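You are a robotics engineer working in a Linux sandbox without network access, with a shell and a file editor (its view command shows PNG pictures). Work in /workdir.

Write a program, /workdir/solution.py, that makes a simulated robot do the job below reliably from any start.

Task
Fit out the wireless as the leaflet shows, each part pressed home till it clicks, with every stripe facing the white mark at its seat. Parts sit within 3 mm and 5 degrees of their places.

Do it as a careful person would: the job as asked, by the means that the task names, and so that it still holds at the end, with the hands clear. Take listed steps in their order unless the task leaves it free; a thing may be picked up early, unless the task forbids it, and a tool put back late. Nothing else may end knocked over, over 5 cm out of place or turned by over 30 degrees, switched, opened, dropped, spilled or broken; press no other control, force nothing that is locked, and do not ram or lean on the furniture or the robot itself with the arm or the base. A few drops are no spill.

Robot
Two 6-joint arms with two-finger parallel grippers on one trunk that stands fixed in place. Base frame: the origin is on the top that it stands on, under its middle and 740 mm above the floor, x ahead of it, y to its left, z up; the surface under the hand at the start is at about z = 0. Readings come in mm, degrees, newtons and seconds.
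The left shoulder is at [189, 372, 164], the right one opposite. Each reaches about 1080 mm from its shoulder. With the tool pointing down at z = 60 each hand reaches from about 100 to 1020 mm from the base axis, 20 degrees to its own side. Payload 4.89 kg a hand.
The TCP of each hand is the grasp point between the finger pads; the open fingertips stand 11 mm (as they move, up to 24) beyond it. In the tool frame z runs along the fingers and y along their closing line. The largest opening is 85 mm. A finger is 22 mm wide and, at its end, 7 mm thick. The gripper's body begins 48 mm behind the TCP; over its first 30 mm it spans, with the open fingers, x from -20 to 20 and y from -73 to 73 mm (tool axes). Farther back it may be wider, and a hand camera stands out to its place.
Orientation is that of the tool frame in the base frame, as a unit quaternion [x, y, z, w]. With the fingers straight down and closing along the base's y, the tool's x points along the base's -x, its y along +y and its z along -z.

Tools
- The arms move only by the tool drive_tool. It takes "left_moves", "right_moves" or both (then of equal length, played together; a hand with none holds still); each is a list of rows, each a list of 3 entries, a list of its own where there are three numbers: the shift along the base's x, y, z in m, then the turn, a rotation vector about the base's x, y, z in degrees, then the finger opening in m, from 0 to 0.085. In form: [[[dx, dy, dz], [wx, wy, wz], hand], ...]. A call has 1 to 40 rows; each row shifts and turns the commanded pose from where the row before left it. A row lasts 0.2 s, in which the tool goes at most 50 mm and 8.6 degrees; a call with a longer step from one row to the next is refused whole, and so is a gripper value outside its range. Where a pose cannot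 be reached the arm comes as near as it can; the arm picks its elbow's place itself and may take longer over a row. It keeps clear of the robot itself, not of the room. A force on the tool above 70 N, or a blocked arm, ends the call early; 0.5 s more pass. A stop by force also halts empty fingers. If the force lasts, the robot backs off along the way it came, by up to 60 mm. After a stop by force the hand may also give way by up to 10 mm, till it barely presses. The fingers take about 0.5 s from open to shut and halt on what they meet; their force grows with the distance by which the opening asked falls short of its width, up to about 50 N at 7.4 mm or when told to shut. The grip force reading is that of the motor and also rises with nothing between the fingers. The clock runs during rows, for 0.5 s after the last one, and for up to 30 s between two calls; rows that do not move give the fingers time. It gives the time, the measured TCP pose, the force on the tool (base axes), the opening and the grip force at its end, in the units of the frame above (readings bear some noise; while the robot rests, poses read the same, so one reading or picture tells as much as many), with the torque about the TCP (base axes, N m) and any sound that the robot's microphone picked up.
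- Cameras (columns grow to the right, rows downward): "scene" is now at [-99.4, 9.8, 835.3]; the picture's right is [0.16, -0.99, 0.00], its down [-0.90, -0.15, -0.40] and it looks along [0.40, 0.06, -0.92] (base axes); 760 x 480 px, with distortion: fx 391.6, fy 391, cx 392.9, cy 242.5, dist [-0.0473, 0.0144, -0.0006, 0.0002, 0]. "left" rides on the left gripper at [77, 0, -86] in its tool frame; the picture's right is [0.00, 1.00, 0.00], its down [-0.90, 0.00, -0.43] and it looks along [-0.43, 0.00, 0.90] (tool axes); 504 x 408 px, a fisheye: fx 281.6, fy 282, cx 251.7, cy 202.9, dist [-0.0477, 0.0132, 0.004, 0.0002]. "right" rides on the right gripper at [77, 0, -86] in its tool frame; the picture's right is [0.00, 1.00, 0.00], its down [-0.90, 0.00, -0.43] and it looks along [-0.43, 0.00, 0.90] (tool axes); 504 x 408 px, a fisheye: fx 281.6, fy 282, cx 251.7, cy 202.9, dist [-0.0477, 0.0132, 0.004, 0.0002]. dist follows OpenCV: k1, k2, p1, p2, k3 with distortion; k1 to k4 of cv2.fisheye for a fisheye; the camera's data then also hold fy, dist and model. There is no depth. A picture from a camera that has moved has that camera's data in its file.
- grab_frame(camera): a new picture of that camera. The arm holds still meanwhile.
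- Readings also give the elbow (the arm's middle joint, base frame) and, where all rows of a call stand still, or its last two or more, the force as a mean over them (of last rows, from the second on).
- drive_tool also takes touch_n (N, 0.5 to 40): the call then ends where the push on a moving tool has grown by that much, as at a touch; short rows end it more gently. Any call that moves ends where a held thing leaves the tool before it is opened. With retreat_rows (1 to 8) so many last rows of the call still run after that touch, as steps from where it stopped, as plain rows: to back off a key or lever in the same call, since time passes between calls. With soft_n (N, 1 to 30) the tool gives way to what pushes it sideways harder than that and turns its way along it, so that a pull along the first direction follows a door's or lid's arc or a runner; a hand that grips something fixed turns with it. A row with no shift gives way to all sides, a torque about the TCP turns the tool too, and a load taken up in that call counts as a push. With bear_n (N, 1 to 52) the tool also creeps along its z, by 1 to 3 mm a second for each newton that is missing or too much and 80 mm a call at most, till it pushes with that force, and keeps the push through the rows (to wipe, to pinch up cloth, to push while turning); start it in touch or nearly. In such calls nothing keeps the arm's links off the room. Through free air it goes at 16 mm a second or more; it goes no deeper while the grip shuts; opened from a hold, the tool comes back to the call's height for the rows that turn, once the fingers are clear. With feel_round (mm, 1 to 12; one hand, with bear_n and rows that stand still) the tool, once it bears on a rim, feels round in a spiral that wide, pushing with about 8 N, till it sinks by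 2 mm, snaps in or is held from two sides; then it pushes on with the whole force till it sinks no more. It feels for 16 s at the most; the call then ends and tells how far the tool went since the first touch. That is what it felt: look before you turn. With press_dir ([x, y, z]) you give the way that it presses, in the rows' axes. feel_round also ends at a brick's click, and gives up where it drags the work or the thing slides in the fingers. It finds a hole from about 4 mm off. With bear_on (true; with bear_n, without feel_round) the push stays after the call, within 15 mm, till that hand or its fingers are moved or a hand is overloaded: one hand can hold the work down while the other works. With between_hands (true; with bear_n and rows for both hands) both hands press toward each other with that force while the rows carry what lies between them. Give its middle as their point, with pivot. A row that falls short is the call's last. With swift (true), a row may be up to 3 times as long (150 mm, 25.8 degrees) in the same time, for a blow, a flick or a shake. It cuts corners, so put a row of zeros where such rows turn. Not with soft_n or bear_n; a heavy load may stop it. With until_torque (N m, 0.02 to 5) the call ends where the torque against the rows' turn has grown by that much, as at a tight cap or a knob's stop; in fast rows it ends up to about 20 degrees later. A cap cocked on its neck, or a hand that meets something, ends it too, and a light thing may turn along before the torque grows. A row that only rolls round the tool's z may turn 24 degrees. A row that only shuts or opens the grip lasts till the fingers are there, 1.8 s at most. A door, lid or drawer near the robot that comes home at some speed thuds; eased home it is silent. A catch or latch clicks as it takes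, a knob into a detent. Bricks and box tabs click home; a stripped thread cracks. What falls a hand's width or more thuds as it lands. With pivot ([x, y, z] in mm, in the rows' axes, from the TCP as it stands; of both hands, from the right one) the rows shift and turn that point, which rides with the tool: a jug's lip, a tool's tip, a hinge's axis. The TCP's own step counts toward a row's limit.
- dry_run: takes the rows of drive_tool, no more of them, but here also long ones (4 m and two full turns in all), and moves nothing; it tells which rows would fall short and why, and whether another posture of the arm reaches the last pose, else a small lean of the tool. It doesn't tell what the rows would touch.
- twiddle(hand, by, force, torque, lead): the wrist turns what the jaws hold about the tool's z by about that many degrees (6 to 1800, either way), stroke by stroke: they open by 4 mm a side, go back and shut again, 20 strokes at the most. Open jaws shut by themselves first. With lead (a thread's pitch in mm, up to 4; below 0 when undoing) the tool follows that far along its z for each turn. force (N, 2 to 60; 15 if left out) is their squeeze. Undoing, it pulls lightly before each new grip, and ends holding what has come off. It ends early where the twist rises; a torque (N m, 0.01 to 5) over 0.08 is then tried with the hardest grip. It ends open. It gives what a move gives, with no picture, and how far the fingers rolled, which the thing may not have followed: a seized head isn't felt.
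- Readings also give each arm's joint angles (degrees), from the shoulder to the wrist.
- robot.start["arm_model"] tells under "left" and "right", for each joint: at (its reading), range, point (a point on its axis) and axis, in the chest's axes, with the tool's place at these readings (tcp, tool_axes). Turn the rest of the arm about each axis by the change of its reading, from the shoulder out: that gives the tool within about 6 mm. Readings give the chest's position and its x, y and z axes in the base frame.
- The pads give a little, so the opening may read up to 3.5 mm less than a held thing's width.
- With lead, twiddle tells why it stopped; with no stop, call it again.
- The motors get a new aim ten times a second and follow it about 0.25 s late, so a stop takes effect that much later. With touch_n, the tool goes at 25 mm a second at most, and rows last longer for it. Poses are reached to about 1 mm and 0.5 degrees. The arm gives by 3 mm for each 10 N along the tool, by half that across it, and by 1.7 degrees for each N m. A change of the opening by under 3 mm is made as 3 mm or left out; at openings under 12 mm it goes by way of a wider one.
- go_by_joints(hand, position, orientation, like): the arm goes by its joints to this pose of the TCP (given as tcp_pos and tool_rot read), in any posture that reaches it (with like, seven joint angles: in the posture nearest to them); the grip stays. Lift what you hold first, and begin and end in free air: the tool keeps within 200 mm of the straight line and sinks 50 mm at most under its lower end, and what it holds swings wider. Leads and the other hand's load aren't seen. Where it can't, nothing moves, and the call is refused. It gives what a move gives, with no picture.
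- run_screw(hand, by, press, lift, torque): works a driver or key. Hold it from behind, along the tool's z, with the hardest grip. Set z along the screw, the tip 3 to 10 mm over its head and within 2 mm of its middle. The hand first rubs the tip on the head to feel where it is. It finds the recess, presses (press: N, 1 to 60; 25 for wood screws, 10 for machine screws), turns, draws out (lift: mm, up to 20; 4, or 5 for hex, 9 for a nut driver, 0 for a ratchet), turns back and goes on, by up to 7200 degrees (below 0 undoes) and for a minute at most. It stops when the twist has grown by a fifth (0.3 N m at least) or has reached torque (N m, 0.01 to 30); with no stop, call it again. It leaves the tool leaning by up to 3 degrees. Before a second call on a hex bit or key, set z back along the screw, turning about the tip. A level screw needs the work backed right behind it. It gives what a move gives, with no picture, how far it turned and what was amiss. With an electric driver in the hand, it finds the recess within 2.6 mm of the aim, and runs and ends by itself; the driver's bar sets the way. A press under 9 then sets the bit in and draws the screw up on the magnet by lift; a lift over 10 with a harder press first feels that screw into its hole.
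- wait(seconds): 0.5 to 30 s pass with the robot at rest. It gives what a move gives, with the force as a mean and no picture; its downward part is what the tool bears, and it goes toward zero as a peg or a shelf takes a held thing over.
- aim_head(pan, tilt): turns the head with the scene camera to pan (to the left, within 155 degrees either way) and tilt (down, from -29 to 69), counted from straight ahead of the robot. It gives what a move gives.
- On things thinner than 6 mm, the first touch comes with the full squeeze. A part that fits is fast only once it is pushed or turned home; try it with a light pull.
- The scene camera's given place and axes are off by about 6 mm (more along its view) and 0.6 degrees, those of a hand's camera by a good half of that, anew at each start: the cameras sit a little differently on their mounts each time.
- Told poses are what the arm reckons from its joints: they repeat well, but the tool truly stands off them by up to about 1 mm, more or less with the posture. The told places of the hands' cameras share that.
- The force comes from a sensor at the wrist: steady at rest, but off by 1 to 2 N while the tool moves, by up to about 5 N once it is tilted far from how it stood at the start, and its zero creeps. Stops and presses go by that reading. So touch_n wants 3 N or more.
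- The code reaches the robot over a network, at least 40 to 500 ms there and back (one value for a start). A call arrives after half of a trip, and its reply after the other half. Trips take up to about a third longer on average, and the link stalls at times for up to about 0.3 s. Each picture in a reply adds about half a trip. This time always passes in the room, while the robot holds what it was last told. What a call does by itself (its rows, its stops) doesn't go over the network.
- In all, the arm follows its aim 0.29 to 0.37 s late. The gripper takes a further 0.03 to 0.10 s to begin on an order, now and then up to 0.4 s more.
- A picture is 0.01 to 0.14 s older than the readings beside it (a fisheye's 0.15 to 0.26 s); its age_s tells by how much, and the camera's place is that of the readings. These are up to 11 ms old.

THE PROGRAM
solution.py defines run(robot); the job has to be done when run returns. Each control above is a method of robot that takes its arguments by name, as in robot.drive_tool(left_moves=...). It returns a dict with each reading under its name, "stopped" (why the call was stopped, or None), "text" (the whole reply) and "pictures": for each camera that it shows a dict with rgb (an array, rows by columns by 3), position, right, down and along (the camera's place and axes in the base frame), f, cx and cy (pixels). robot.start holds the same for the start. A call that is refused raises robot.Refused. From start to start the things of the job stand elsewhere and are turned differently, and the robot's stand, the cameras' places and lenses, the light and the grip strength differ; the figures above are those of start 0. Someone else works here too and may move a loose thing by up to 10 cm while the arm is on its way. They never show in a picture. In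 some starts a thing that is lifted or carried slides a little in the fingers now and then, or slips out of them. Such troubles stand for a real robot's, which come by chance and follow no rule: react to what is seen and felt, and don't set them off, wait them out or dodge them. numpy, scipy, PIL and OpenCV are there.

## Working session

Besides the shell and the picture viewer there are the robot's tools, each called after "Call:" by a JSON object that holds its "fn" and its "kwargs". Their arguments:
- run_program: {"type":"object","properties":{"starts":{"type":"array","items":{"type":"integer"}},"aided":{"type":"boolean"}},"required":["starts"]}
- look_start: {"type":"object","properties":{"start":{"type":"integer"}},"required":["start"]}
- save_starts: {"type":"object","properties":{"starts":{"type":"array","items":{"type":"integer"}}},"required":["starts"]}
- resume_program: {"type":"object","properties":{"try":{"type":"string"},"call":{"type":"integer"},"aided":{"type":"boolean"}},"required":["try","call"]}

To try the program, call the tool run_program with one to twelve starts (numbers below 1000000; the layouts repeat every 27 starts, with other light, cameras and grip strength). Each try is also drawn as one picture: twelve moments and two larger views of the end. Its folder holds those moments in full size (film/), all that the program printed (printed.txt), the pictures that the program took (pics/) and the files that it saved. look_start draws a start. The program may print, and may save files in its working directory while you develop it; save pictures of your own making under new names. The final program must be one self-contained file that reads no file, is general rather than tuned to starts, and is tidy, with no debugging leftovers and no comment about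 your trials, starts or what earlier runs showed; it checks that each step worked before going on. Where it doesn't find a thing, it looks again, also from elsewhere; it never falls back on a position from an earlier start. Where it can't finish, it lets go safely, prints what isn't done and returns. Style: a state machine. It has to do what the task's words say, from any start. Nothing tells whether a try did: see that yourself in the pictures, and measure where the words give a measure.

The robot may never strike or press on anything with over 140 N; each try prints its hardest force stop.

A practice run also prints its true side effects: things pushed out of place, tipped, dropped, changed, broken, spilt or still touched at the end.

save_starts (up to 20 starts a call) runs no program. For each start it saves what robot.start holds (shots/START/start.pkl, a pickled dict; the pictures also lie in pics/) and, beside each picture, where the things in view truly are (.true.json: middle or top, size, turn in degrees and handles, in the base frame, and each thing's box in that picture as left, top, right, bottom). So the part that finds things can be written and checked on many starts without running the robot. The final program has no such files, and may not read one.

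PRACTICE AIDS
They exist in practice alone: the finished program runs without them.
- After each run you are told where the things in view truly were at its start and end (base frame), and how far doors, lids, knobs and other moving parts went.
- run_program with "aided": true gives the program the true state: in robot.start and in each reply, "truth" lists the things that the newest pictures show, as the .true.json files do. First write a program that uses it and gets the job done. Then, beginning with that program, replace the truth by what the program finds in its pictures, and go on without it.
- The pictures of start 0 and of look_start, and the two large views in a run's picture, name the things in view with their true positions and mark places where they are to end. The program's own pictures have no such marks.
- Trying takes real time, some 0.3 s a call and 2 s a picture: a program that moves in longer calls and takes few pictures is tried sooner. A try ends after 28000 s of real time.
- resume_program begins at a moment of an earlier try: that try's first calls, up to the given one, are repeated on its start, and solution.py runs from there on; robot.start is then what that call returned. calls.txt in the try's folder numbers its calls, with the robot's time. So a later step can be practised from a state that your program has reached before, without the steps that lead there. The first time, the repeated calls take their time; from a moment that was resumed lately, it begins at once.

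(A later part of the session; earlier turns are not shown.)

Call:
{"fn": "run_program", "kwargs": {"starts": [177,178,179,180,181,182,183,185]}}

```text
start 177: the program ran to its end; ended at 1203 s after 592 calls; force stops 0; side effects: none; picture: runs/046_start177/film.png
truly, at the start (base frame, mm): wireless case middle [336.0, -165.0, 33.0], turned -90.0 degrees; red valve middle [337.0, 258.0, 15.0], turned -169.0 degrees; gold valve middle [342.0, 134.0, 15.0], turned -14.0 degrees; grey valve middle [117.0, 287.0, 18.0], turned -171.0 degrees; clear valve middle [307.0, -620.0, 19.0], turned 45.0 degrees; blue valve middle [167.0, -518.0, 17.0], turned -95.0 degrees; green coil middle [116.0, 197.0, 15.0], turned 167.0 degrees; screening can middle [444.0, 126.0, 22.0], turned 73.0 degrees; orange coil middle [158.0, -220.0, 15.0], turned 120.0 degrees; screening can middle [510.0, -432.0, 22.0], turned -162.0 degrees; fluted knob middle [449.0, 40.0, 9.0], turned -56.0 degrees; fluted knob middle [428.0, -398.0, 9.0], turned -153.0 degrees; tuning dial middle [508.0, -529.0, 11.0], turned -123.0 degrees; wireless leaflet middle [614.0, -160.0, 133.0], turned -95.0 degrees; coffer lid middle [646.0, -625.0, 59.0], turned to -0.0 degrees (shut 0.0, open 100.0); spares coffer middle [646.0, -625.0, 28.0], turned -84.0 degrees
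truly, at the end (base frame, mm): wireless case middle [336.0, -165.0, 33.0], turned -90.0 degrees; red valve middle [388.0, -45.0, 97.0], turned -90.0 degrees; gold valve middle [388.0, -105.0, 101.0], turned -89.0 degrees; grey valve middle [388.0, -165.0, 104.0], turned -90.0 degrees; clear valve middle [388.0, -225.0, 107.0], turned -89.0 degrees; blue valve middle [388.0, -285.0, 102.0], turned -90.0 degrees; screening can middle [296.0, -45.0, 88.0], turned -110.0 degrees; screening can middle [296.0, -285.0, 88.0], turned -39.0 degrees; fluted knob middle [291.0, -105.0, 63.0], turned -16.0 degrees; fluted knob middle [291.0, -225.0, 63.0], turned -117.0 degrees; tuning dial middle [296.0, -165.0, 65.0], turned -90.0 degrees; wireless leaflet middle [614.0, -160.0, 133.0], turned -95.0 degrees; short valve rack middle [265.0, -463.0, 11.0], turned -97.0 degrees
truly, parts that move: coffer lid turns from 0 (shut) to 100 (open) degrees: -0 at the start, -0 to -0 on the way, -0 at the end
grasp: the fingers missed the dial

start 178: the program ran to its end; ended at 1414 s after 678 calls; force stops 0; side effects: none; picture: runs/046_start178/film.png
truly, at the start (base frame, mm): wireless case middle [286.0, -115.0, 33.0], turned -90.0 degrees; red valve middle [277.0, 369.0, 15.0], turned 100.0 degrees; gold valve middle [149.0, 60.0, 15.0], turned -75.0 degrees; grey valve middle [11.0, 194.0, 18.0], turned 156.0 degrees; clear valve middle [452.0, -514.0, 19.0], turned 113.0 degrees; blue valve middle [256.0, -585.0, 17.0], turned -104.0 degrees; green coil middle [437.0, -36.0, 15.0], turned 60.0 degrees; screening can middle [50.0, 266.0, 22.0], turned -13.0 degrees; orange coil middle [331.0, -445.0, 15.0], turned 113.0 degrees; screening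 can middle [405.0, -339.0, 22.0], turned 52.0 degrees; fluted knob middle [393.0, 223.0, 9.0], turned -15.0 degrees; fluted knob middle [348.0, -630.0, 9.0], turned 148.0 degrees; tuning dial middle [58.0, -177.0, 11.0], turned -126.0 degrees; wireless leaflet middle [575.0, -115.0, 133.0], turned -90.0 degrees; coffer lid middle [595.0, -575.0, 59.0], turned to -0.0 degrees (shut 0.0, open 100.0); spares coffer middle [596.0, -575.0, 28.0], turned -84.0 degrees
truly, at the end (base frame, mm): wireless case middle [286.0, -115.0, 33.0], turned -90.0 degrees; red valve middle [338.0, 5.0, 97.0], turned -90.0 degrees; gold valve middle [338.0, -55.0, 101.0], turned -89.0 degrees; grey valve middle [338.0, -115.0, 104.0], turned -91.0 degrees; clear valve middle [338.0, -175.0, 107.0], turned -90.0 degrees; blue valve middle [337.0, -235.0, 102.0], turned -90.0 degrees; screening can middle [246.0, 5.0, 88.0], turned -2.0 degrees; screening can middle [245.0, -235.0, 88.0], turned 130.0 degrees; fluted knob middle [241.0, -55.0, 63.0], turned -44.0 degrees; fluted knob middle [241.0, -175.0, 63.0], turned -78.0 degrees; tuning dial middle [246.0, -115.0, 65.0], turned -91.0 degrees; wireless leaflet middle [575.0, -115.0, 133.0], turned -90.0 degrees; long valve rack middle [216.0, 200.0, 11.0], turned -90.0 degrees
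truly, parts that move: coffer lid turns from 0 (shut) to 100 (open) degrees: -0 at the start, -0 to -0 on the way, -0 at the end
feel_round: the blue valve does not go in
measure: a part slipped out of the left hand
pass_to_top: the hands can't meet

start 179: the program ran to its end; ended at 1188 s after 594 calls; force stops 0; side effects: none; picture: runs/046_start179/film.png
truly, at the start (base frame, mm): wireless case middle [336.0, -65.0, 33.0], turned -90.0 degrees; red valve middle [130.0, 17.0, 15.0], turned -104.0 degrees; gold valve middle [491.0, 96.0, 15.0], turned 36.0 degrees; grey valve middle [442.0, 281.0, 18.0], turned -84.0 degrees; clear valve middle [467.0, -489.0, 19.0], turned -105.0 degrees; blue valve middle [498.0, -56.0, 17.0], turned 21.0 degrees; green coil middle [141.0, -48.0, 16.0], turned 25.0 degrees; screening can middle [133.0, 156.0, 22.0], turned -118.0 degrees; orange coil middle [505.0, -368.0, 15.0], turned 162.0 degrees; screening can middle [377.0, -295.0, 22.0], turned 31.0 degrees; fluted knob middle [397.0, 181.0, 9.0], turned -97.0 degrees; fluted knob middle [214.0, -486.0, 9.0], turned 10.0 degrees; tuning dial middle [106.0, -246.0, 11.0], turned 155.0 degrees; wireless leaflet middle [625.0, -65.0, 133.0], turned -90.0 degrees; coffer lid middle [645.0, -525.0, 59.0], turned to -0.0 degrees (shut 0.0, open 100.0); spares coffer middle [646.0, -525.0, 28.0], turned -84.0 degrees
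truly, at the end (base frame, mm): wireless case middle [336.0, -65.0, 33.0], turned -90.0 degrees; red valve middle [388.0, 55.0, 97.0], turned -89.0 degrees; gold valve middle [388.0, -5.0, 101.0], turned -89.0 degrees; grey valve middle [388.0, -65.0, 104.0], turned -90.0 degrees; clear valve middle [388.0, -125.0, 107.0], turned -90.0 degrees; blue valve middle [388.0, -185.0, 102.0], turned -90.0 degrees; screening can middle [296.0, 55.0, 88.0], turned -51.0 degrees; screening can middle [296.0, -185.0, 88.0], turned 150.0 degrees; fluted knob middle [291.0, -5.0, 63.0], turned -87.0 degrees; fluted knob middle [291.0, -125.0, 63.0], turned -114.0 degrees; tuning dial middle [296.0, -65.0, 65.0], turned -91.0 degrees; short valve rack middle [266.0, -365.0, 11.0], turned -90.0 degrees; wireless leaflet middle [625.0, -65.0, 133.0], turned -90.0 degrees
truly, parts that move: coffer lid turns from 0 (shut) to 100 (open) degrees: -0 at the start, -0 to -0 on the way, -0 at the end

start 180: the program ran to its end; ended at 1391 s after 688 calls; force stops 0; side effects: none; picture: runs/046_start180/film.png
truly, at the start (base frame, mm): wireless case middle [261.0, -31.0, 33.0], turned 9.0 degrees; red valve middle [444.0, 117.0, 15.0], turned -138.0 degrees; gold valve middle [414.0, 367.0, 15.0], turned 143.0 degrees; grey valve middle [463.0, 226.0, 18.0], turned 28.0 degrees; clear valve middle [338.0, -197.0, 19.0], turned 28.0 degrees; blue valve middle [477.0, -472.0, 17.0], turned -169.0 degrees; green coil middle [115.0, 151.0, 15.0], turned 8.0 degrees; screening can middle [376.0, 229.0, 22.0], turned 179.0 degrees; orange coil middle [136.0, -238.0, 15.0], turned -141.0 degrees; screening can middle [456.0, -243.0, 22.0], turned -111.0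 degrees; fluted knob middle [454.0, 291.0, 9.0], turned -35.0 degrees; fluted knob middle [409.0, -369.0, 9.0], turned -28.0 degrees; tuning dial middle [548.0, -304.0, 11.0], turned 46.0 degrees; coffer lid middle [645.0, -475.0, 59.0], turned to -0.0 degrees (shut 0.0, open 100.0); spares coffer middle [646.0, -475.0, 28.0], turned -84.0 degrees; wireless leaflet middle [618.0, 38.0, 133.0], turned -94.0 degrees
truly, at the end (base frame, mm): wireless case middle [260.0, -30.0, 33.0], turned 10.0 degrees; red valve middle [133.0, 1.0, 97.0], turned 10.0 degrees; gold valve middle [192.0, 11.0, 101.0], turned 9.0 degrees; grey valve middle [251.0, 21.0, 104.0], turned 11.0 degrees; clear valve middle [310.0, 31.0, 107.0], turned 9.0 degrees; blue valve middle [370.0, 41.0, 102.0], turned 10.0 degrees; screening can middle [385.0, -50.0, 88.0], turned -100.0 degrees; screening can middle [149.0, -90.0, 88.0], turned 131.0 degrees; fluted knob middle [327.0, -65.0, 63.0], turned -132.0 degrees; fluted knob middle [209.0, -85.0, 63.0], turned 29.0 degrees; tuning dial middle [267.0, -70.0, 65.0], turned 9.0 degrees; short valve rack middle [266.0, -315.0, 11.0], turned -90.0 degrees
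truly, parts that move: coffer lid turns from 0 (shut) to 100 (open) degrees: -0 at the start, -0 to -0 on the way, -0 at the end
come_over_seat: a part slipped out of the right hand
pass_to_top: the can is not plainly seen in the hand

start 181: the program ran to its end; ended at 1512 s after 654 calls; force stops 0; side effects: none; picture: runs/046_start181/film.png
truly, at the start (base frame, mm): wireless case middle [336.0, -65.0, 33.0], turned -90.0 degrees; red valve middle [469.0, 29.0, 15.0], turned -45.0 degrees; gold valve middle [174.0, -95.0, 15.0], turned 141.0 degrees; grey valve middle [188.0, 167.0, 18.0], turned 74.0 degrees; clear valve middle [285.0, -499.0, 19.0], turned 0.0 degrees; blue valve middle [473.0, -158.0, 17.0], turned -147.0 degrees; green coil middle [465.0, 195.0, 15.0], turned 7.0 degrees; screening can middle [359.0, 164.0, 22.0], turned -30.0 degrees; orange coil middle [160.0, -253.0, 15.0], turned -118.0 degrees; screening can middle [474.0, -54.0, 22.0], turned -9.0 degrees; fluted knob middle [407.0, 356.0, 9.0], turned 154.0 degrees; fluted knob middle [102.0, -97.0, 9.0], turned 150.0 degrees; tuning dial middle [446.0, -275.0, 11.0], turned -40.0 degrees; wireless leaflet middle [629.0, -58.0, 133.0], turned -91.0 degrees; coffer lid middle [645.0, -525.0, 59.0], turned to -0.0 degrees (shut 0.0, open 100.0); spares coffer middle [646.0, -525.0, 28.0], turned -84.0 degrees
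truly, at the end (base frame, mm): wireless case middle [335.0, -65.0, 33.0], turned -90.0 degrees; red valve middle [387.0, 55.0, 97.0], turned -89.0 degrees; gold valve middle [387.0, -5.0, 101.0], turned -90.0 degrees; grey valve middle [387.0, -65.0, 104.0], turned -89.0 degrees; clear valve middle [387.0, -125.0, 107.0], turned -91.0 degrees; blue valve middle [388.0, -185.0, 102.0], turned -90.0 degrees; screening can middle [295.0, 55.0, 88.0], turned -139.0 degrees; screening can middle [296.0, -185.0, 88.0], turned 140.0 degrees; fluted knob middle [290.0, -125.0, 63.0], turned -167.0 degrees; fluted knob middle [290.0, -5.0, 63.0], turned 149.0 degrees; tuning dial middle [295.0, -65.0, 65.0], turned -90.0 degrees; short valve rack middle [266.0, -365.0, 11.0], turned -90.0 degrees; wireless leaflet middle [629.0, -58.0, 133.0], turned -91.0 degrees
truly, parts that move: coffer lid turns from 0 (shut) to 100 (open) degrees: -0 at the start, -0 to -0 on the way, -0 at the end
feel_round: the clear valve does not go in
centre_key: the clear valve's key is not in its keyway
grasp: the fingers missed the knob

start 182: the program ran to its end; ended at 1304 s after 589 calls; force stops 0; side effects: none; picture: runs/046_start182/film.png
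truly, at the start (base frame, mm): wireless case middle [347.0, -155.0, 33.0], turned -87.0 degrees; red valve middle [160.0, 272.0, 15.0], turned -72.0 degrees; gold valve middle [173.0, -35.0, 15.0], turned -125.0 degrees; grey valve middle [182.0, 144.0, 18.0], turned 143.0 degrees; clear valve middle [382.0, -553.0, 19.0], turned 17.0 degrees; blue valve middle [324.0, -378.0, 17.0], turned 19.0 degrees; green coil middle [185.0, -226.0, 15.0], turned -150.0 degrees; screening can middle [205.0, 321.0, 22.0], turned -40.0 degrees; orange coil middle [499.0, -458.0, 15.0], turned -38.0 degrees; screening can middle [419.0, -453.0, 22.0], turned 65.0 degrees; fluted knob middle [176.0, 65.0, 9.0], turned -110.0 degrees; fluted knob middle [212.0, -622.0, 9.0], turned 128.0 degrees; tuning dial middle [416.0, -375.0, 11.0], turned -177.0 degrees; wireless leaflet middle [579.0, -128.0, 133.0], turned -86.0 degrees; short valve rack middle [266.0, -465.0, 11.0], turned -90.0 degrees
truly, at the end (base frame, mm): wireless case middle [347.0, -156.0, 33.0], turned -87.0 degrees; red valve middle [392.0, -33.0, 97.0], turned -87.0 degrees; gold valve middle [395.0, -93.0, 101.0], turned -87.0 degrees; grey valve middle [399.0, -153.0, 104.0], turned -87.0 degrees; clear valve middle [402.0, -212.0, 107.0], turned -87.0 degrees; blue valve middle [406.0, -272.0, 102.0], turned -86.0 degrees; screening can middle [300.0, -38.0, 88.0], turned -7.0 degrees; screening can middle [314.0, -278.0, 88.0], turned -6.0 degrees; fluted knob middle [298.0, -98.0, 63.0], turned -156.0 degrees; fluted knob middle [305.0, -218.0, 63.0], turned 62.0 degrees; tuning dial middle [307.0, -158.0, 65.0], turned -86.0 degrees; wireless leaflet middle [579.0, -128.0, 133.0], turned -86.0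 degrees; short valve rack middle [266.0, -465.0, 11.0], turned -90.0 degrees
truly, parts that move: coffer lid turns from 0 (shut) to 100 (open) degrees: -0 at the start, -0 to -0 on the way, -0 at the end

start 183: the program ran to its end; ended at 1253 s after 611 calls; force stops 0; side effects: none; picture: runs/046_start183/film.png
truly, at the start (base frame, mm): wireless case middle [346.0, -28.0, 33.0], turned 88.0 degrees; red valve middle [331.0, 407.0, 15.0], turned 11.0 degrees; gold valve middle [441.0, 238.0, 15.0], turned -98.0 degrees; grey valve middle [199.0, 390.0, 18.0], turned -157.0 degrees; clear valve middle [371.0, -285.0, 19.0], turned 173.0 degrees; blue valve middle [190.0, -75.0, 17.0], turned 164.0 degrees; green coil middle [482.0, 111.0, 15.0], turned 170.0 degrees; screening can middle [134.0, 138.0, 22.0], turned 0.0 degrees; orange coil middle [125.0, -184.0, 15.0], turned -119.0 degrees; screening can middle [495.0, -282.0, 22.0], turned 128.0 degrees; fluted knob middle [419.0, 319.0, 9.0], turned 153.0 degrees; fluted knob middle [490.0, -56.0, 9.0], turned -58.0 degrees; tuning dial middle [401.0, -467.0, 11.0], turned -29.0 degrees; coffer lid middle [645.0, -475.0, 59.0], turned to -0.0 degrees (shut 0.0, open 100.0); wireless leaflet middle [630.0, -8.0, 133.0], turned -90.0 degrees; spares coffer middle [646.0, -475.0, 28.0], turned -84.0 degrees
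truly, at the end (base frame, mm): wireless case middle [346.0, -28.0, 33.0], turned 88.0 degrees; red valve middle [290.0, -147.0, 97.0], turned 89.0 degrees; gold valve middle [292.0, -87.0, 101.0], turned 88.0 degrees; grey valve middle [294.0, -27.0, 104.0], turned 89.0 degrees; clear valve middle [296.0, 33.0, 107.0], turned 89.0 degrees; blue valve middle [297.0, 93.0, 102.0], turned 89.0 degrees; screening can middle [389.0, 90.0, 88.0], turned -91.0 degrees; screening can middle [382.0, -149.0, 88.0], turned 119.0 degrees; fluted knob middle [392.0, 30.0, 63.0], turned 109.0 degrees; fluted knob middle [389.0, -90.0, 63.0], turned -89.0 degrees; tuning dial middle [386.0, -29.0, 65.0], turned 90.0 degrees; wireless leaflet middle [630.0, -8.0, 133.0], turned -90.0 degrees
truly, parts that move: coffer lid turns from 0 (shut) to 100 (open) degrees: -0 at the start, -0 to -0 on the way, -0 at the end
feel_round: the can does not go in

start 185: the program ran to its end; ended at 1175 s after 586 calls; force stops 0; side effects: none; picture: runs/046_start185/film.png
truly, at the start (base frame, mm): wireless case middle [254.0, 33.0, 33.0], turned -180.0 degrees; red valve middle [461.0, 174.0, 15.0], turned -73.0 degrees; gold valve middle [217.0, 397.0, 15.0], turned 28.0 degrees; grey valve middle [337.0, 394.0, 18.0], turned 14.0 degrees; clear valve middle [138.0, -212.0, 19.0], turned 29.0 degrees; blue valve middle [240.0, -160.0, 17.0], turned 73.0 degrees; green coil middle [206.0, 225.0, 15.0], turned 75.0 degrees; screening can middle [437.0, 388.0, 22.0], turned 179.0 degrees; orange coil middle [481.0, -278.0, 15.0], turned 97.0 degrees; screening can middle [367.0, -222.0, 22.0], turned 0.0 degrees; fluted knob middle [557.0, 243.0, 9.0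], turned -110.0 degrees; fluted knob middle [471.0, -120.0, 9.0], turned 82.0 degrees; tuning dial middle [451.0, -210.0, 11.0], turned -92.0 degrees; wireless leaflet middle [625.0, -15.0, 133.0], turned -90.0 degrees; coffer lid middle [645.0, -475.0, 59.0], turned to -0.0 degrees (shut 0.0, open 100.0); short valve rack middle [266.0, -315.0, 11.0], turned -90.0 degrees
truly, at the end (base frame, mm): wireless case middle [253.0, 34.0, 33.0], turned -180.0 degrees; red valve middle [373.0, -17.0, 97.0], turned -179.0 degrees; gold valve middle [313.0, -18.0, 101.0], turned -180.0 degrees; grey valve middle [253.0, -18.0, 104.0], turned -180.0 degrees; clear valve middle [193.0, -18.0, 107.0], turned -179.0 degrees; blue valve middle [133.0, -18.0, 102.0], turned -180.0 degrees; screening can middle [133.0, 74.0, 88.0], turned -69.0 degrees; screening can middle [373.0, 75.0, 88.0], turned 170.0 degrees; fluted knob middle [193.0, 79.0, 63.0], turned 166.0 degrees; fluted knob middle [313.0, 79.0, 63.0], turned 107.0 degrees; tuning dial middle [253.0, 74.0, 65.0], turned 179.0 degrees; wireless leaflet middle [625.0, -15.0, 133.0], turned -90.0 degrees; long valve rack middle [309.0, 283.0, 11.0], turned -72.0 degrees
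truly, parts that move: coffer lid turns from 0 (shut) to 100 (open) degrees: -0 at the start, -0 to -0 on the way, -0 at the end
```

```bash
cd /workdir; cat dev/coils.py; ls runs/046_start177 runs/046_start177/pics | head -20; grep -H . runs/046*/printed.txt | cut -c1-160; python3 dev/coils.py 046 "{177:(336,-165,-90),178:(286,-115,-90),179:(336,-65,-90),180:(260,-30,10),181:(335,-65,-90),182:(347,-156,-87),183:(346,-28,88),185:(253,34,-180)}"
```

```text
"""coils.py RUN "{start:(x,y,yaw)}" : the coils before their cans went on, from the program's pictures and the true case pose"""
_a=__import__('sys').argv[1:]
exec(open('/workdir/dev/rl.py').read())
import json
cols=[]
for st,(x,y,yaw) in eval(_a[1]).items():
    d=glob.glob(f'/workdir/runs/{_a[0]}_start{st}')[0]; case=upright([x,y,0],yaw); tiles=[]
    for step in STEPS[5:7]:
        k=step.kind; P=case@step.seat; best=None
        for j in sorted(glob.glob(d+'/pics/*t.json')):
            p=json.load(open(j)); eye=np.array(p['position']); e=transform(inverse(P),eye)
            ray=picture_pose(p)[:3,:3]@Camera.CLEAR_SIGHT; miss=min(np.linalg.norm(eye+ray*r-transform(P,Z*35)) for r in (190,230))
            if miss>12 or best: continue
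            p['rgb']=np.array(Image.open(j[:-4]+'png').convert('RGB')); v=View(Camera(p,WORLD),p,np.zeros((0,4)))
            f=best_fit(k,[(v,WORLD)],[P@shift([a,0,b]) for a in (0,-4,4) for b in (0,-4,4)],(3,3,3,.5,.5))[1]; best=(miss,v,f,j)
        if best is None: print(st,k.name,'no picture'); tiles.append(np.zeros((300,200,3),np.uint8)); continue
        s,v,f,j=best; print(st,k.name,j[-14:],'off',(inverse(P)@f)[:3,3].round(1),'stripe',round(stripe_off(k,v,f),1))
        c=v.project(transform(P,Z*25)[None])[0]; up=v.project(transform(P,Z*60)[None])[0]-c
        M=cv2.getRotationMatrix2D(tuple(map(float,c)),float(np.degrees(np.arctan2(up[0],-up[1]))),2.6); M[:,2]+=np.array([100,150])-c
        t=cv2.warpAffine(v.rgb,M,(200,300),flags=cv2.INTER_CUBIC); cv2.putText(t,str(st),(4,16),0,.55,(255,255,0),1); tiles.append(t)
    cols.append(np.vstack(tiles))
Image.fromarray(np.hstack(cols)).save('/workdir/v/a.png')
runs/046_start177:
calls.txt
film
film.png
pics
printed.txt
solution.py

runs/046_start177/pics:
000_left.json
000_left.png
000_right.json
000_right.png
000_scene.json
000_scene.png
003_left.json
003_left.png
004_right.json
004_right.png
007_left.json
runs/046_start177/printed.txt:grasp: the fingers missed the dial
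runs/046_start178/printed.txt:feel_round: the blue valve does not go in
runs/046_start178/printed.txt:measure: a part slipped out of the left hand
runs/046_start178/printed.txt:pass_to_top: the hands can't meet
runs/046_start180/printed.txt:come_over_seat: a part slipped out of the right hand
runs/046_start180/printed.txt:pass_to_top: the can is not plainly seen in the hand
runs/046_start181/printed.txt:feel_round: the clear valve does not go in
runs/046_start181/printed.txt:centre_key: the clear valve's key is not in its keyway
runs/046_start181/printed.txt:grasp: the fingers missed the knob
runs/046_start183/printed.txt:feel_round: the can does not go in
177 green coil 399_right.json off [-1.5 -1.7  1.8] stripe 0.6
177 orange coil 455_right.json off [-1.5  1.   1.4] stripe 1.2
178 green coil 430_right.json off [-1.2 -1.2  2.1] stripe 0.7
178 orange coil /531_left.json off [ 0.1  0.9 -1.2] stripe -0.7
179 green coil 408_right.json off [-1.7  0.5  0.8] stripe 0.4
179 orange coil /465_left.json off [-4.  -1.4 -0.1] stripe -0.1
180 green coil /491_left.json off [ 1.4 -0.3  2.9] stripe -2.1
180 orange coil 546_right.json off [-4.2  1.   1.6] stripe 0.9
181 green coil 459_right.json off [ 3.4  1.7 -2.4] stripe -0.0
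181 orange coil 511_right.json off [ 2.5  3.1 -3.4] stripe 0.9
182 green coil 404_right.json off [-3.2 -4.4 -3.3] stripe -1.4
182 orange coil /462_left.json off [-1.4  1.7  3.9] stripe 1.0
183 green coil 401_right.json off [-0.8  0.1  1.1] stripe -0.5
183 orange coil 460_right.json off [-1.2  0.5 -0.1] stripe 2.1
185 green coil /398_left.json off [-0.6 -1.4 -3. ] stripe -0.3
185 orange coil /453_left.json off [-0.6 -0.9 -1. ] stripe -0.6
```

View /workdir/v/a.png

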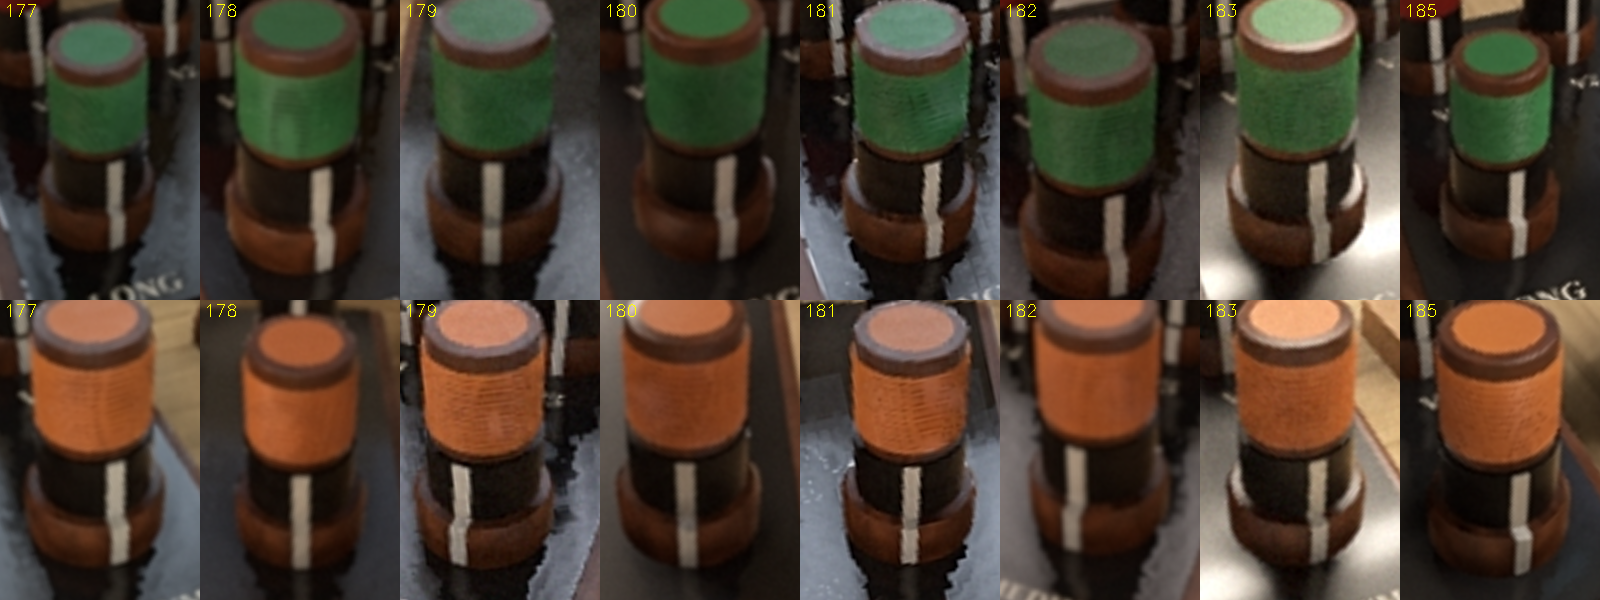

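View /workdir/runs/046_start180/film.png

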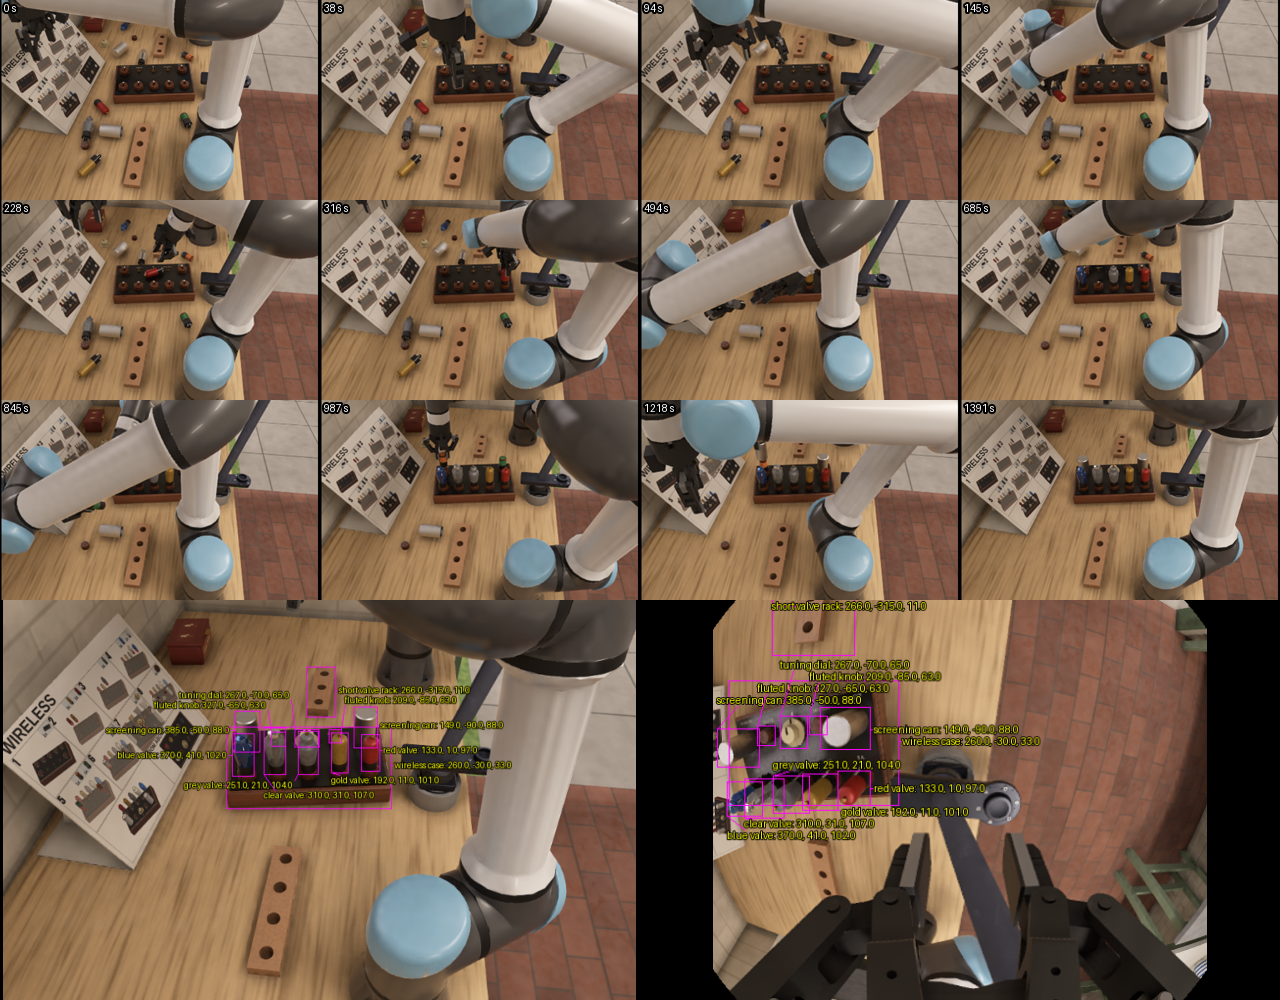

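Call:
{"fn": "run_program", "kwargs": {"starts": [186,187,188,189,190,191,192,193]}}

```text
start 186: the program ran to its end; ended at 1333 s after 590 calls; force stops 0; side effects: none; picture: runs/047_start186/film.png
truly, at the start (base frame, mm): wireless case middle [212.0, -59.0, 33.0], turned -89.0 degrees; red valve middle [262.0, 345.0, 15.0], turned 149.0 degrees; gold valve middle [204.0, 201.0, 19.0], turned 160.0 degrees; grey valve middle [235.0, 275.0, 18.0], turned 107.0 degrees; clear valve middle [280.0, -513.0, 19.0], turned -46.0 degrees; blue valve middle [377.0, -535.0, 17.0], turned 11.0 degrees; green coil middle [463.0, -19.0, 15.0], turned -63.0 degrees; screening can middle [482.0, 331.0, 22.0], turned -68.0 degrees; orange coil middle [442.0, -205.0, 15.0], turned -87.0 degrees; screening can middle [399.0, -302.0, 22.0], turned -13.0 degrees; fluted knob middle [487.0, 184.0, 9.0], turned -91.0 degrees; fluted knob middle [359.0, -172.0, 9.0], turned 72.0 degrees; tuning dial middle [433.0, -125.0, 11.0], turned -95.0 degrees; coffer lid middle [645.0, -525.0, 59.0], turned to -0.0 degrees (shut 0.0, open 100.0); spares coffer middle [646.0, -525.0, 28.0], turned -84.0 degrees; wireless leaflet middle [625.0, -65.0, 133.0], turned -90.0 degrees
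truly, at the end (base frame, mm): wireless case middle [211.0, -59.0, 33.0], turned -89.0 degrees; red valve middle [260.0, 62.0, 97.0], turned -89.0 degrees; gold valve middle [262.0, 2.0, 101.0], turned -89.0 degrees; grey valve middle [263.0, -58.0, 104.0], turned -89.0 degrees; clear valve middle [265.0, -118.0, 107.0], turned -88.0 degrees; blue valve middle [266.0, -178.0, 102.0], turned -88.0 degrees; screening can middle [168.0, 60.0, 88.0], turned 22.0 degrees; screening can middle [174.0, -180.0, 88.0], turned -128.0 degrees; fluted knob middle [168.0, -120.0, 63.0], turned -62.0 degrees; fluted knob middle [165.0, 0.0, 63.0], turned 96.0 degrees; tuning dial middle [171.0, -60.0, 65.0], turned -89.0 degrees; short valve rack middle [266.0, -365.0, 11.0], turned -90.0 degrees
truly, parts that move: coffer lid turns from 0 (shut) to 100 (open) degrees: -0 at the start, -0 to -0 on the way, -0 at the end
pass_to_top: the hands can't meet

start 187: the program ran to its end; ended at 1279 s after 599 calls; force stops 0; side effects: none; picture: runs/047_start187/film.png
truly, at the start (base frame, mm): wireless case middle [331.0, 64.0, 33.0], turned -90.0 degrees; red valve middle [310.0, 461.0, 15.0], turned -149.0 degrees; gold valve middle [187.0, 48.0, 15.0], turned -21.0 degrees; grey valve middle [244.0, 401.0, 18.0], turned -48.0 degrees; clear valve middle [464.0, -178.0, 19.0], turned 171.0 degrees; blue valve middle [404.0, -396.0, 17.0], turned -123.0 degrees; green coil middle [149.0, 190.0, 15.0], turned -30.0 degrees; screening can middle [353.0, 374.0, 22.0], turned 148.0 degrees; orange coil middle [479.0, 11.0, 15.0], turned -161.0 degrees; screening can middle [76.0, -278.0, 22.0], turned -136.0 degrees; fluted knob middle [362.0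, 497.0, 9.0], turned -5.0 degrees; fluted knob middle [566.0, -179.0, 9.0], turned 152.0 degrees; tuning dial middle [364.0, -218.0, 11.0], turned -54.0 degrees; coffer lid middle [645.0, -375.0, 59.0], turned to -0.0 degrees (shut 0.0, open 100.0); wireless leaflet middle [625.0, 85.0, 133.0], turned -90.0 degrees; spares coffer middle [646.0, -375.0, 28.0], turned -84.0 degrees
truly, at the end (base frame, mm): wireless case middle [331.0, 65.0, 33.0], turned -90.0 degrees; red valve middle [382.0, 185.0, 97.0], turned -89.0 degrees; gold valve middle [383.0, 125.0, 101.0], turned -89.0 degrees; grey valve middle [383.0, 65.0, 104.0], turned -89.0 degrees; clear valve middle [384.0, 5.0, 107.0], turned -88.0 degrees; blue valve middle [384.0, -55.0, 102.0], turned -89.0 degrees; screening can middle [290.0, 184.0, 88.0], turned -89.0 degrees; screening can middle [292.0, -56.0, 88.0], turned -169.0 degrees; fluted knob middle [286.0, 124.0, 63.0], turned -80.0 degrees; fluted knob middle [287.0, 4.0, 63.0], turned 175.0 degrees; tuning dial middle [291.0, 64.0, 65.0], turned -90.0 degrees; short valve rack middle [266.0, -215.0, 11.0], turned -90.0 degrees; wireless leaflet middle [625.0, 85.0, 133.0], turned -90.0 degrees; long valve rack middle [230.0, 489.0, 11.0], turned -118.0 degrees
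truly, parts that move: coffer lid turns from 0 (shut) to 100 (open) degrees: -0 at the start, -0 to -0 on the way, -0 at the end
pass_to_top: the hands can't meet

start 188: the program ran to its end; ended at 1173 s after 588 calls; force stops 0; side effects: none; picture: runs/047_start188/film.png
truly, at the start (base frame, mm): wireless case middle [344.0, -156.0, 33.0], turned -93.0 degrees; red valve middle [171.0, -110.0, 15.0], turned 3.0 degrees; gold valve middle [364.0, 84.0, 15.0], turned 176.0 degrees; grey valve middle [86.0, 204.0, 18.0], turned 58.0 degrees; clear valve middle [353.0, -379.0, 19.0], turned 62.0 degrees; blue valve middle [213.0, -348.0, 17.0], turned 132.0 degrees; green coil middle [346.0, 222.0, 15.0], turned 148.0 degrees; screening can middle [461.0, 217.0, 22.0], turned -110.0 degrees; orange coil middle [453.0, -471.0, 15.0], turned -36.0 degrees; screening can middle [227.0, -645.0, 22.0], turned 168.0 degrees; fluted knob middle [450.0, 93.0, 9.0], turned 169.0 degrees; fluted knob middle [175.0, -254.0, 9.0], turned -72.0 degrees; tuning dial middle [434.0, -566.0, 11.0], turned 119.0 degrees; wireless leaflet middle [602.0, -113.0, 133.0], turned -95.0 degrees; short valve rack middle [259.0, -453.0, 11.0], turned -93.0 degrees; coffer lid middle [646.0, -625.0, 59.0], turned to -0.0 degrees (shut 0.0, open 100.0)
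truly, at the end (base frame, mm): wireless case middle [343.0, -157.0, 33.0], turned -93.0 degrees; red valve middle [401.0, -39.0, 97.0], turned -93.0 degrees; gold valve middle [398.0, -99.0, 101.0], turned -93.0 degrees; grey valve middle [395.0, -159.0, 104.0], turned -93.0 degrees; clear valve middle [392.0, -219.0, 107.0], turned -92.0 degrees; blue valve middle [389.0, -279.0, 102.0], turned -92.0 degrees; screening can middle [309.0, -35.0, 88.0], turned 29.0 degrees; screening can middle [297.0, -274.0, 88.0], turned 7.0 degrees; fluted knob middle [295.0, -214.0, 63.0], turned 83.0 degrees; fluted knob middle [301.0, -94.0, 63.0], turned -45.0 degrees; tuning dial middle [303.0, -155.0, 65.0], turned -93.0 degrees; wireless leaflet middle [602.0, -113.0, 133.0], turned -95.0 degrees; short valve rack middle [259.0, -453.0, 11.0], turned -93.0 degrees
truly, parts that move: coffer lid turns from 0 (shut) to 100 (open) degrees: -0 at the start, -0 to -0 on the way, -0 at the end

start 189: the program ran to its end; ended at 1232 s after 599 calls; force stops 0; side effects: none; picture: runs/047_start189/film.png
truly, at the start (base frame, mm): wireless case middle [336.0, 135.0, 33.0], turned -90.0 degrees; red valve middle [195.0, 508.0, 15.0], turned 22.0 degrees; gold valve middle [320.0, 346.0, 15.0], turned 13.0 degrees; grey valve middle [267.0, 610.0, 21.0], turned 56.0 degrees; clear valve middle [426.0, -360.0, 19.0], turned 66.0 degrees; blue valve middle [149.0, 164.0, 17.0], turned -154.0 degrees; green coil middle [401.0, 453.0, 15.0], turned 109.0 degrees; screening can middle [171.0, 269.0, 22.0], turned 114.0 degrees; orange coil middle [391.0, -251.0, 15.0], turned -88.0 degrees; screening can middle [417.0, -163.0, 22.0], turned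 108.0 degrees; fluted knob middle [157.0, 353.0, 9.0], turned -176.0 degrees; fluted knob middle [139.0, -44.0, 9.0], turned 81.0 degrees; tuning dial middle [118.0, -276.0, 11.0], turned 154.0 degrees; wireless leaflet middle [606.0, 204.0, 133.0], turned -97.0 degrees; short valve rack middle [266.0, -165.0, 11.0], turned -90.0 degrees; long valve rack middle [266.0, 450.0, 11.0], turned -90.0 degrees
truly, at the end (base frame, mm): wireless case middle [336.0, 135.0, 33.0], turned -90.0 degrees; red valve middle [388.0, 255.0, 97.0], turned -90.0 degrees; gold valve middle [388.0, 195.0, 101.0], turned -90.0 degrees; grey valve middle [388.0, 135.0, 104.0], turned -90.0 degrees; clear valve middle [388.0, 75.0, 107.0], turned -90.0 degrees; blue valve middle [388.0, 15.0, 102.0], turned -90.0 degrees; screening can middle [296.0, 255.0, 88.0], turned -130.0 degrees; screening can middle [296.0, 15.0, 88.0], turned 100.0 degrees; fluted knob middle [291.0, 195.0, 63.0], turned 162.0 degrees; fluted knob middle [291.0, 75.0, 63.0], turned 166.0 degrees; tuning dial middle [296.0, 135.0, 65.0], turned -89.0 degrees; short valve rack middle [266.0, -165.0, 11.0], turned -90.0 degrees; wireless leaflet middle [606.0, 204.0, 133.0], turned -97.0 degrees
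truly, parts that move: coffer lid turns from 0 (shut) to 100 (open) degrees: -0 at the start, -0 to -0 on the way, -0 at the end
grasp: the fingers missed the knob

start 190: the program ran to its end; ended at 1234 s after 609 calls; force stops 0; side effects: none; picture: runs/047_start190/film.png
truly, at the start (base frame, mm): wireless case middle [297.0, -67.0, 33.0], turned -28.0 degrees; red valve middle [152.0, 253.0, 15.0], turned -33.0 degrees; gold valve middle [253.0, 173.0, 15.0], turned -10.0 degrees; grey valve middle [425.0, 308.0, 18.0], turned 108.0 degrees; clear valve middle [292.0, -509.0, 19.0], turned -67.0 degrees; blue valve middle [324.0, -448.0, 17.0], turned 23.0 degrees; green coil middle [469.0, 252.0, 16.0], turned 26.0 degrees; screening can middle [330.0, 196.0, 22.0], turned 152.0 degrees; orange coil middle [390.0, -350.0, 15.0], turned 48.0 degrees; screening can middle [399.0, -280.0, 22.0], turned 152.0 degrees; fluted knob middle [286.0, 371.0, 9.0], turned -68.0 degrees; fluted knob middle [443.0, -474.0, 9.0], turned -3.0 degrees; tuning dial middle [532.0, -309.0, 11.0], turned -52.0 degrees; wireless leaflet middle [622.0, -36.0, 133.0], turned -88.0 degrees; coffer lid middle [645.0, -525.0, 59.0], turned to -0.0 degrees (shut 0.0, open 100.0); spares coffer middle [646.0, -525.0, 28.0], turned -84.0 degrees
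truly, at the end (base frame, mm): wireless case middle [297.0, -67.0, 33.0], turned -28.0 degrees; red valve middle [215.0, 35.0, 97.0], turned -28.0 degrees; gold valve middle [268.0, 7.0, 101.0], turned -28.0 degrees; grey valve middle [321.0, -21.0, 104.0], turned -28.0 degrees; clear valve middle [374.0, -49.0, 107.0], turned -27.0 degrees; blue valve middle [427.0, -77.0, 102.0], turned -27.0 degrees; screening can middle [172.0, -47.0, 88.0], turned -18.0 degrees; screening can middle [384.0, -159.0, 88.0], turned 103.0 degrees; fluted knob middle [329.0, -135.0, 63.0], turned 20.0 degrees; fluted knob middle [223.0, -79.0, 63.0], turned 97.0 degrees; tuning dial middle [278.0, -103.0, 65.0], turned -27.0 degrees; wireless leaflet middle [622.0, -36.0, 133.0], turned -88.0 degrees
truly, parts that move: coffer lid turns from 0 (shut) to 100 (open) degrees: -0 at the start, -0 to -0 on the way, -0 at the end
grasp: the fingers missed the knob

start 191: the program ran to its end; ended at 1261 s after 632 calls; force stops 0; side effects: none; picture: runs/047_start191/film.png
truly, at the start (base frame, mm): wireless case middle [361.0, 107.0, 33.0], turned -93.0 degrees; red valve middle [204.0, 486.0, 15.0], turned -123.0 degrees; gold valve middle [182.0, 300.0, 15.0], turned -38.0 degrees; grey valve middle [246.0, 637.0, 18.0], turned 129.0 degrees; clear valve middle [192.0, -124.0, 19.0], turned -13.0 degrees; blue valve middle [179.0, -34.0, 17.0], turned -98.0 degrees; green coil middle [408.0, 362.0, 15.0], turned -44.0 degrees; screening can middle [468.0, 540.0, 22.0], turned 44.0 degrees; orange coil middle [391.0, -149.0, 15.0], turned 2.0 degrees; screening can middle [268.0, -343.0, 22.0], turned 158.0 degrees; fluted knob middle [372.0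, 451.0, 9.0], turned -107.0 degrees; fluted knob middle [479.0, -185.0, 9.0], turned 137.0 degrees; tuning dial middle [158.0, -256.0, 11.0], turned 16.0 degrees; wireless leaflet middle [590.0, 98.0, 133.0], turned -92.0 degrees; coffer lid middle [645.0, -325.0, 59.0], turned to -0.0 degrees (shut 0.0, open 100.0); spares coffer middle [646.0, -325.0, 28.0], turned -84.0 degrees
truly, at the end (base frame, mm): wireless case middle [360.0, 107.0, 33.0], turned -93.0 degrees; red valve middle [419.0, 224.0, 97.0], turned -93.0 degrees; gold valve middle [415.0, 164.0, 101.0], turned -94.0 degrees; grey valve middle [412.0, 104.0, 104.0], turned -93.0 degrees; clear valve middle [409.0, 45.0, 107.0], turned -92.0 degrees; blue valve middle [405.0, -15.0, 102.0], turned -93.0 degrees; screening can middle [327.0, 229.0, 88.0], turned 17.0 degrees; screening can middle [314.0, -10.0, 88.0], turned 57.0 degrees; fluted knob middle [319.0, 170.0, 63.0], turned 160.0 degrees; fluted knob middle [312.0, 50.0, 63.0], turned 174.0 degrees; tuning dial middle [320.0, 110.0, 65.0], turned -93.0 degrees; wireless leaflet middle [590.0, 98.0, 133.0], turned -92.0 degrees; short valve rack middle [266.0, -165.0, 11.0], turned -90.0 degrees
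truly, parts that move: coffer lid turns from 0 (shut) to 100 (open) degrees: -0 at the start, -0 to -0 on the way, -0 at the end
grasp: the fingers missed the red valve

start 192: the program ran to its end; ended at 1269 s after 587 calls; force stops 0; side effects: none; picture: runs/047_start192/film.png
truly, at the start (base frame, mm): wireless case middle [352.0, -151.0, 33.0], turned -92.0 degrees; red valve middle [365.0, 79.0, 15.0], turned -130.0 degrees; gold valve middle [383.0, 245.0, 15.0], turned 73.0 degrees; grey valve middle [169.0, -7.0, 18.0], turned 125.0 degrees; clear valve middle [322.0, -546.0, 19.0], turned -4.0 degrees; blue valve middle [499.0, -221.0, 17.0], turned 22.0 degrees; green coil middle [166.0, 87.0, 15.0], turned -173.0 degrees; screening can middle [149.0, 240.0, 22.0], turned -102.0 degrees; orange coil middle [136.0, -277.0, 15.0], turned -20.0 degrees; screening can middle [187.0, -629.0, 22.0], turned -105.0 degrees; fluted knob middle [101.0, 55.0, 9.0], turned -12.0 degrees; fluted knob middle [398.0, -351.0, 9.0], turned 82.0 degrees; tuning dial middle [365.0, -448.0, 11.0], turned 122.0 degrees; wireless leaflet middle [625.0, -165.0, 133.0], turned -90.0 degrees; coffer lid middle [645.0, -625.0, 59.0], turned to -0.0 degrees (shut 0.0, open 100.0); spares coffer middle [646.0, -625.0, 28.0], turned -84.0 degrees
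truly, at the end (base frame, mm): wireless case middle [349.0, -150.0, 33.0], turned -91.0 degrees; red valve middle [403.0, -31.0, 97.0], turned -92.0 degrees; gold valve middle [402.0, -91.0, 101.0], turned -91.0 degrees; grey valve middle [401.0, -151.0, 104.0], turned -92.0 degrees; clear valve middle [400.0, -211.0, 107.0], turned -91.0 degrees; blue valve middle [398.0, -271.0, 102.0], turned -91.0 degrees; screening can middle [311.0, -29.0, 88.0], turned -72.0 degrees; screening can middle [306.0, -269.0, 88.0], turned 109.0 degrees; fluted knob middle [305.0, -89.0, 63.0], turned -41.0 degrees; fluted knob middle [303.0, -209.0, 63.0], turned 126.0 degrees; tuning dial middle [309.0, -149.0, 65.0], turned -91.0 degrees; wireless leaflet middle [625.0, -165.0, 133.0], turned -90.0 degrees
truly, parts that move: coffer lid turns from 0 (shut) to 100 (open) degrees: -0 at the start, -0 to -0 on the way, -0 at the end

start 193: the program ran to its end; ended at 1904 s after 748 calls; force stops 0; side effects: none; picture: runs/047_start193/film.png
truly, at the start (base frame, mm): wireless case middle [308.0, 97.0, 33.0], turned 9.0 degrees; red valve middle [271.0, 273.0, 15.0], turned 46.0 degrees; gold valve middle [491.0, 320.0, 15.0], turned 134.0 degrees; grey valve middle [193.0, 604.0, 18.0], turned 141.0 degrees; clear valve middle [335.0, -294.0, 19.0], turned -97.0 degrees; blue valve middle [96.0, -171.0, 17.0], turned -158.0 degrees; green coil middle [334.0, 447.0, 15.0], turned -29.0 degrees; screening can middle [413.0, 334.0, 22.0], turned 143.0 degrees; orange coil middle [428.0, -350.0, 15.0], turned -14.0 degrees; screening can middle [407.0, -73.0, 22.0], turned 4.0 degrees; fluted knob middle [462.0, 420.0, 9.0], turned 31.0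 degrees; fluted knob middle [417.0, -133.0, 9.0], turned -143.0 degrees; tuning dial middle [429.0, -214.0, 11.0], turned 68.0 degrees; wireless leaflet middle [626.0, 116.0, 133.0], turned -91.0 degrees; long valve rack middle [232.0, 472.0, 11.0], turned -98.0 degrees
truly, at the end (base frame, mm): wireless case middle [308.0, 98.0, 33.0], turned 9.0 degrees; red valve middle [181.0, 131.0, 97.0], turned 9.0 degrees; gold valve middle [241.0, 140.0, 101.0], turned 9.0 degrees; grey valve middle [300.0, 149.0, 104.0], turned 9.0 degrees; clear valve middle [359.0, 158.0, 107.0], turned 9.0 degrees; blue valve middle [96.0, -171.0, 17.0], turned -158.0 degrees; screening can middle [433.0, 76.0, 88.0], turned 138.0 degrees; screening can middle [195.0, 40.0, 88.0], turned 159.0 degrees; fluted knob middle [374.0, 62.0, 63.0], turned 16.0 degrees; fluted knob middle [255.0, 44.0, 63.0], turned -127.0 degrees; tuning dial middle [314.0, 58.0, 65.0], turned 10.0 degrees; wireless leaflet middle [626.0, 116.0, 133.0], turned -91.0 degrees
truly, parts that move: coffer lid turns from 0 (shut) to 100 (open) degrees: -0 at the start, -0 to -0 on the way, -0 at the end
grasp: a finger met something beside the blue valve
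grasp: a finger met something beside the blue valve
approach: no grip on the blue valve
grasp: a finger met something beside the blue valve
grasp: a finger met something beside the blue valve
grasp: a finger met something beside the blue valve
grasp: a finger met something beside the blue valve
approach: no grip on the blue valve
grasp: a finger met something beside the blue valve
grasp: a finger met something beside the blue valve
grasp: a finger met something beside the blue valve
Not done: blue valve at V5
```

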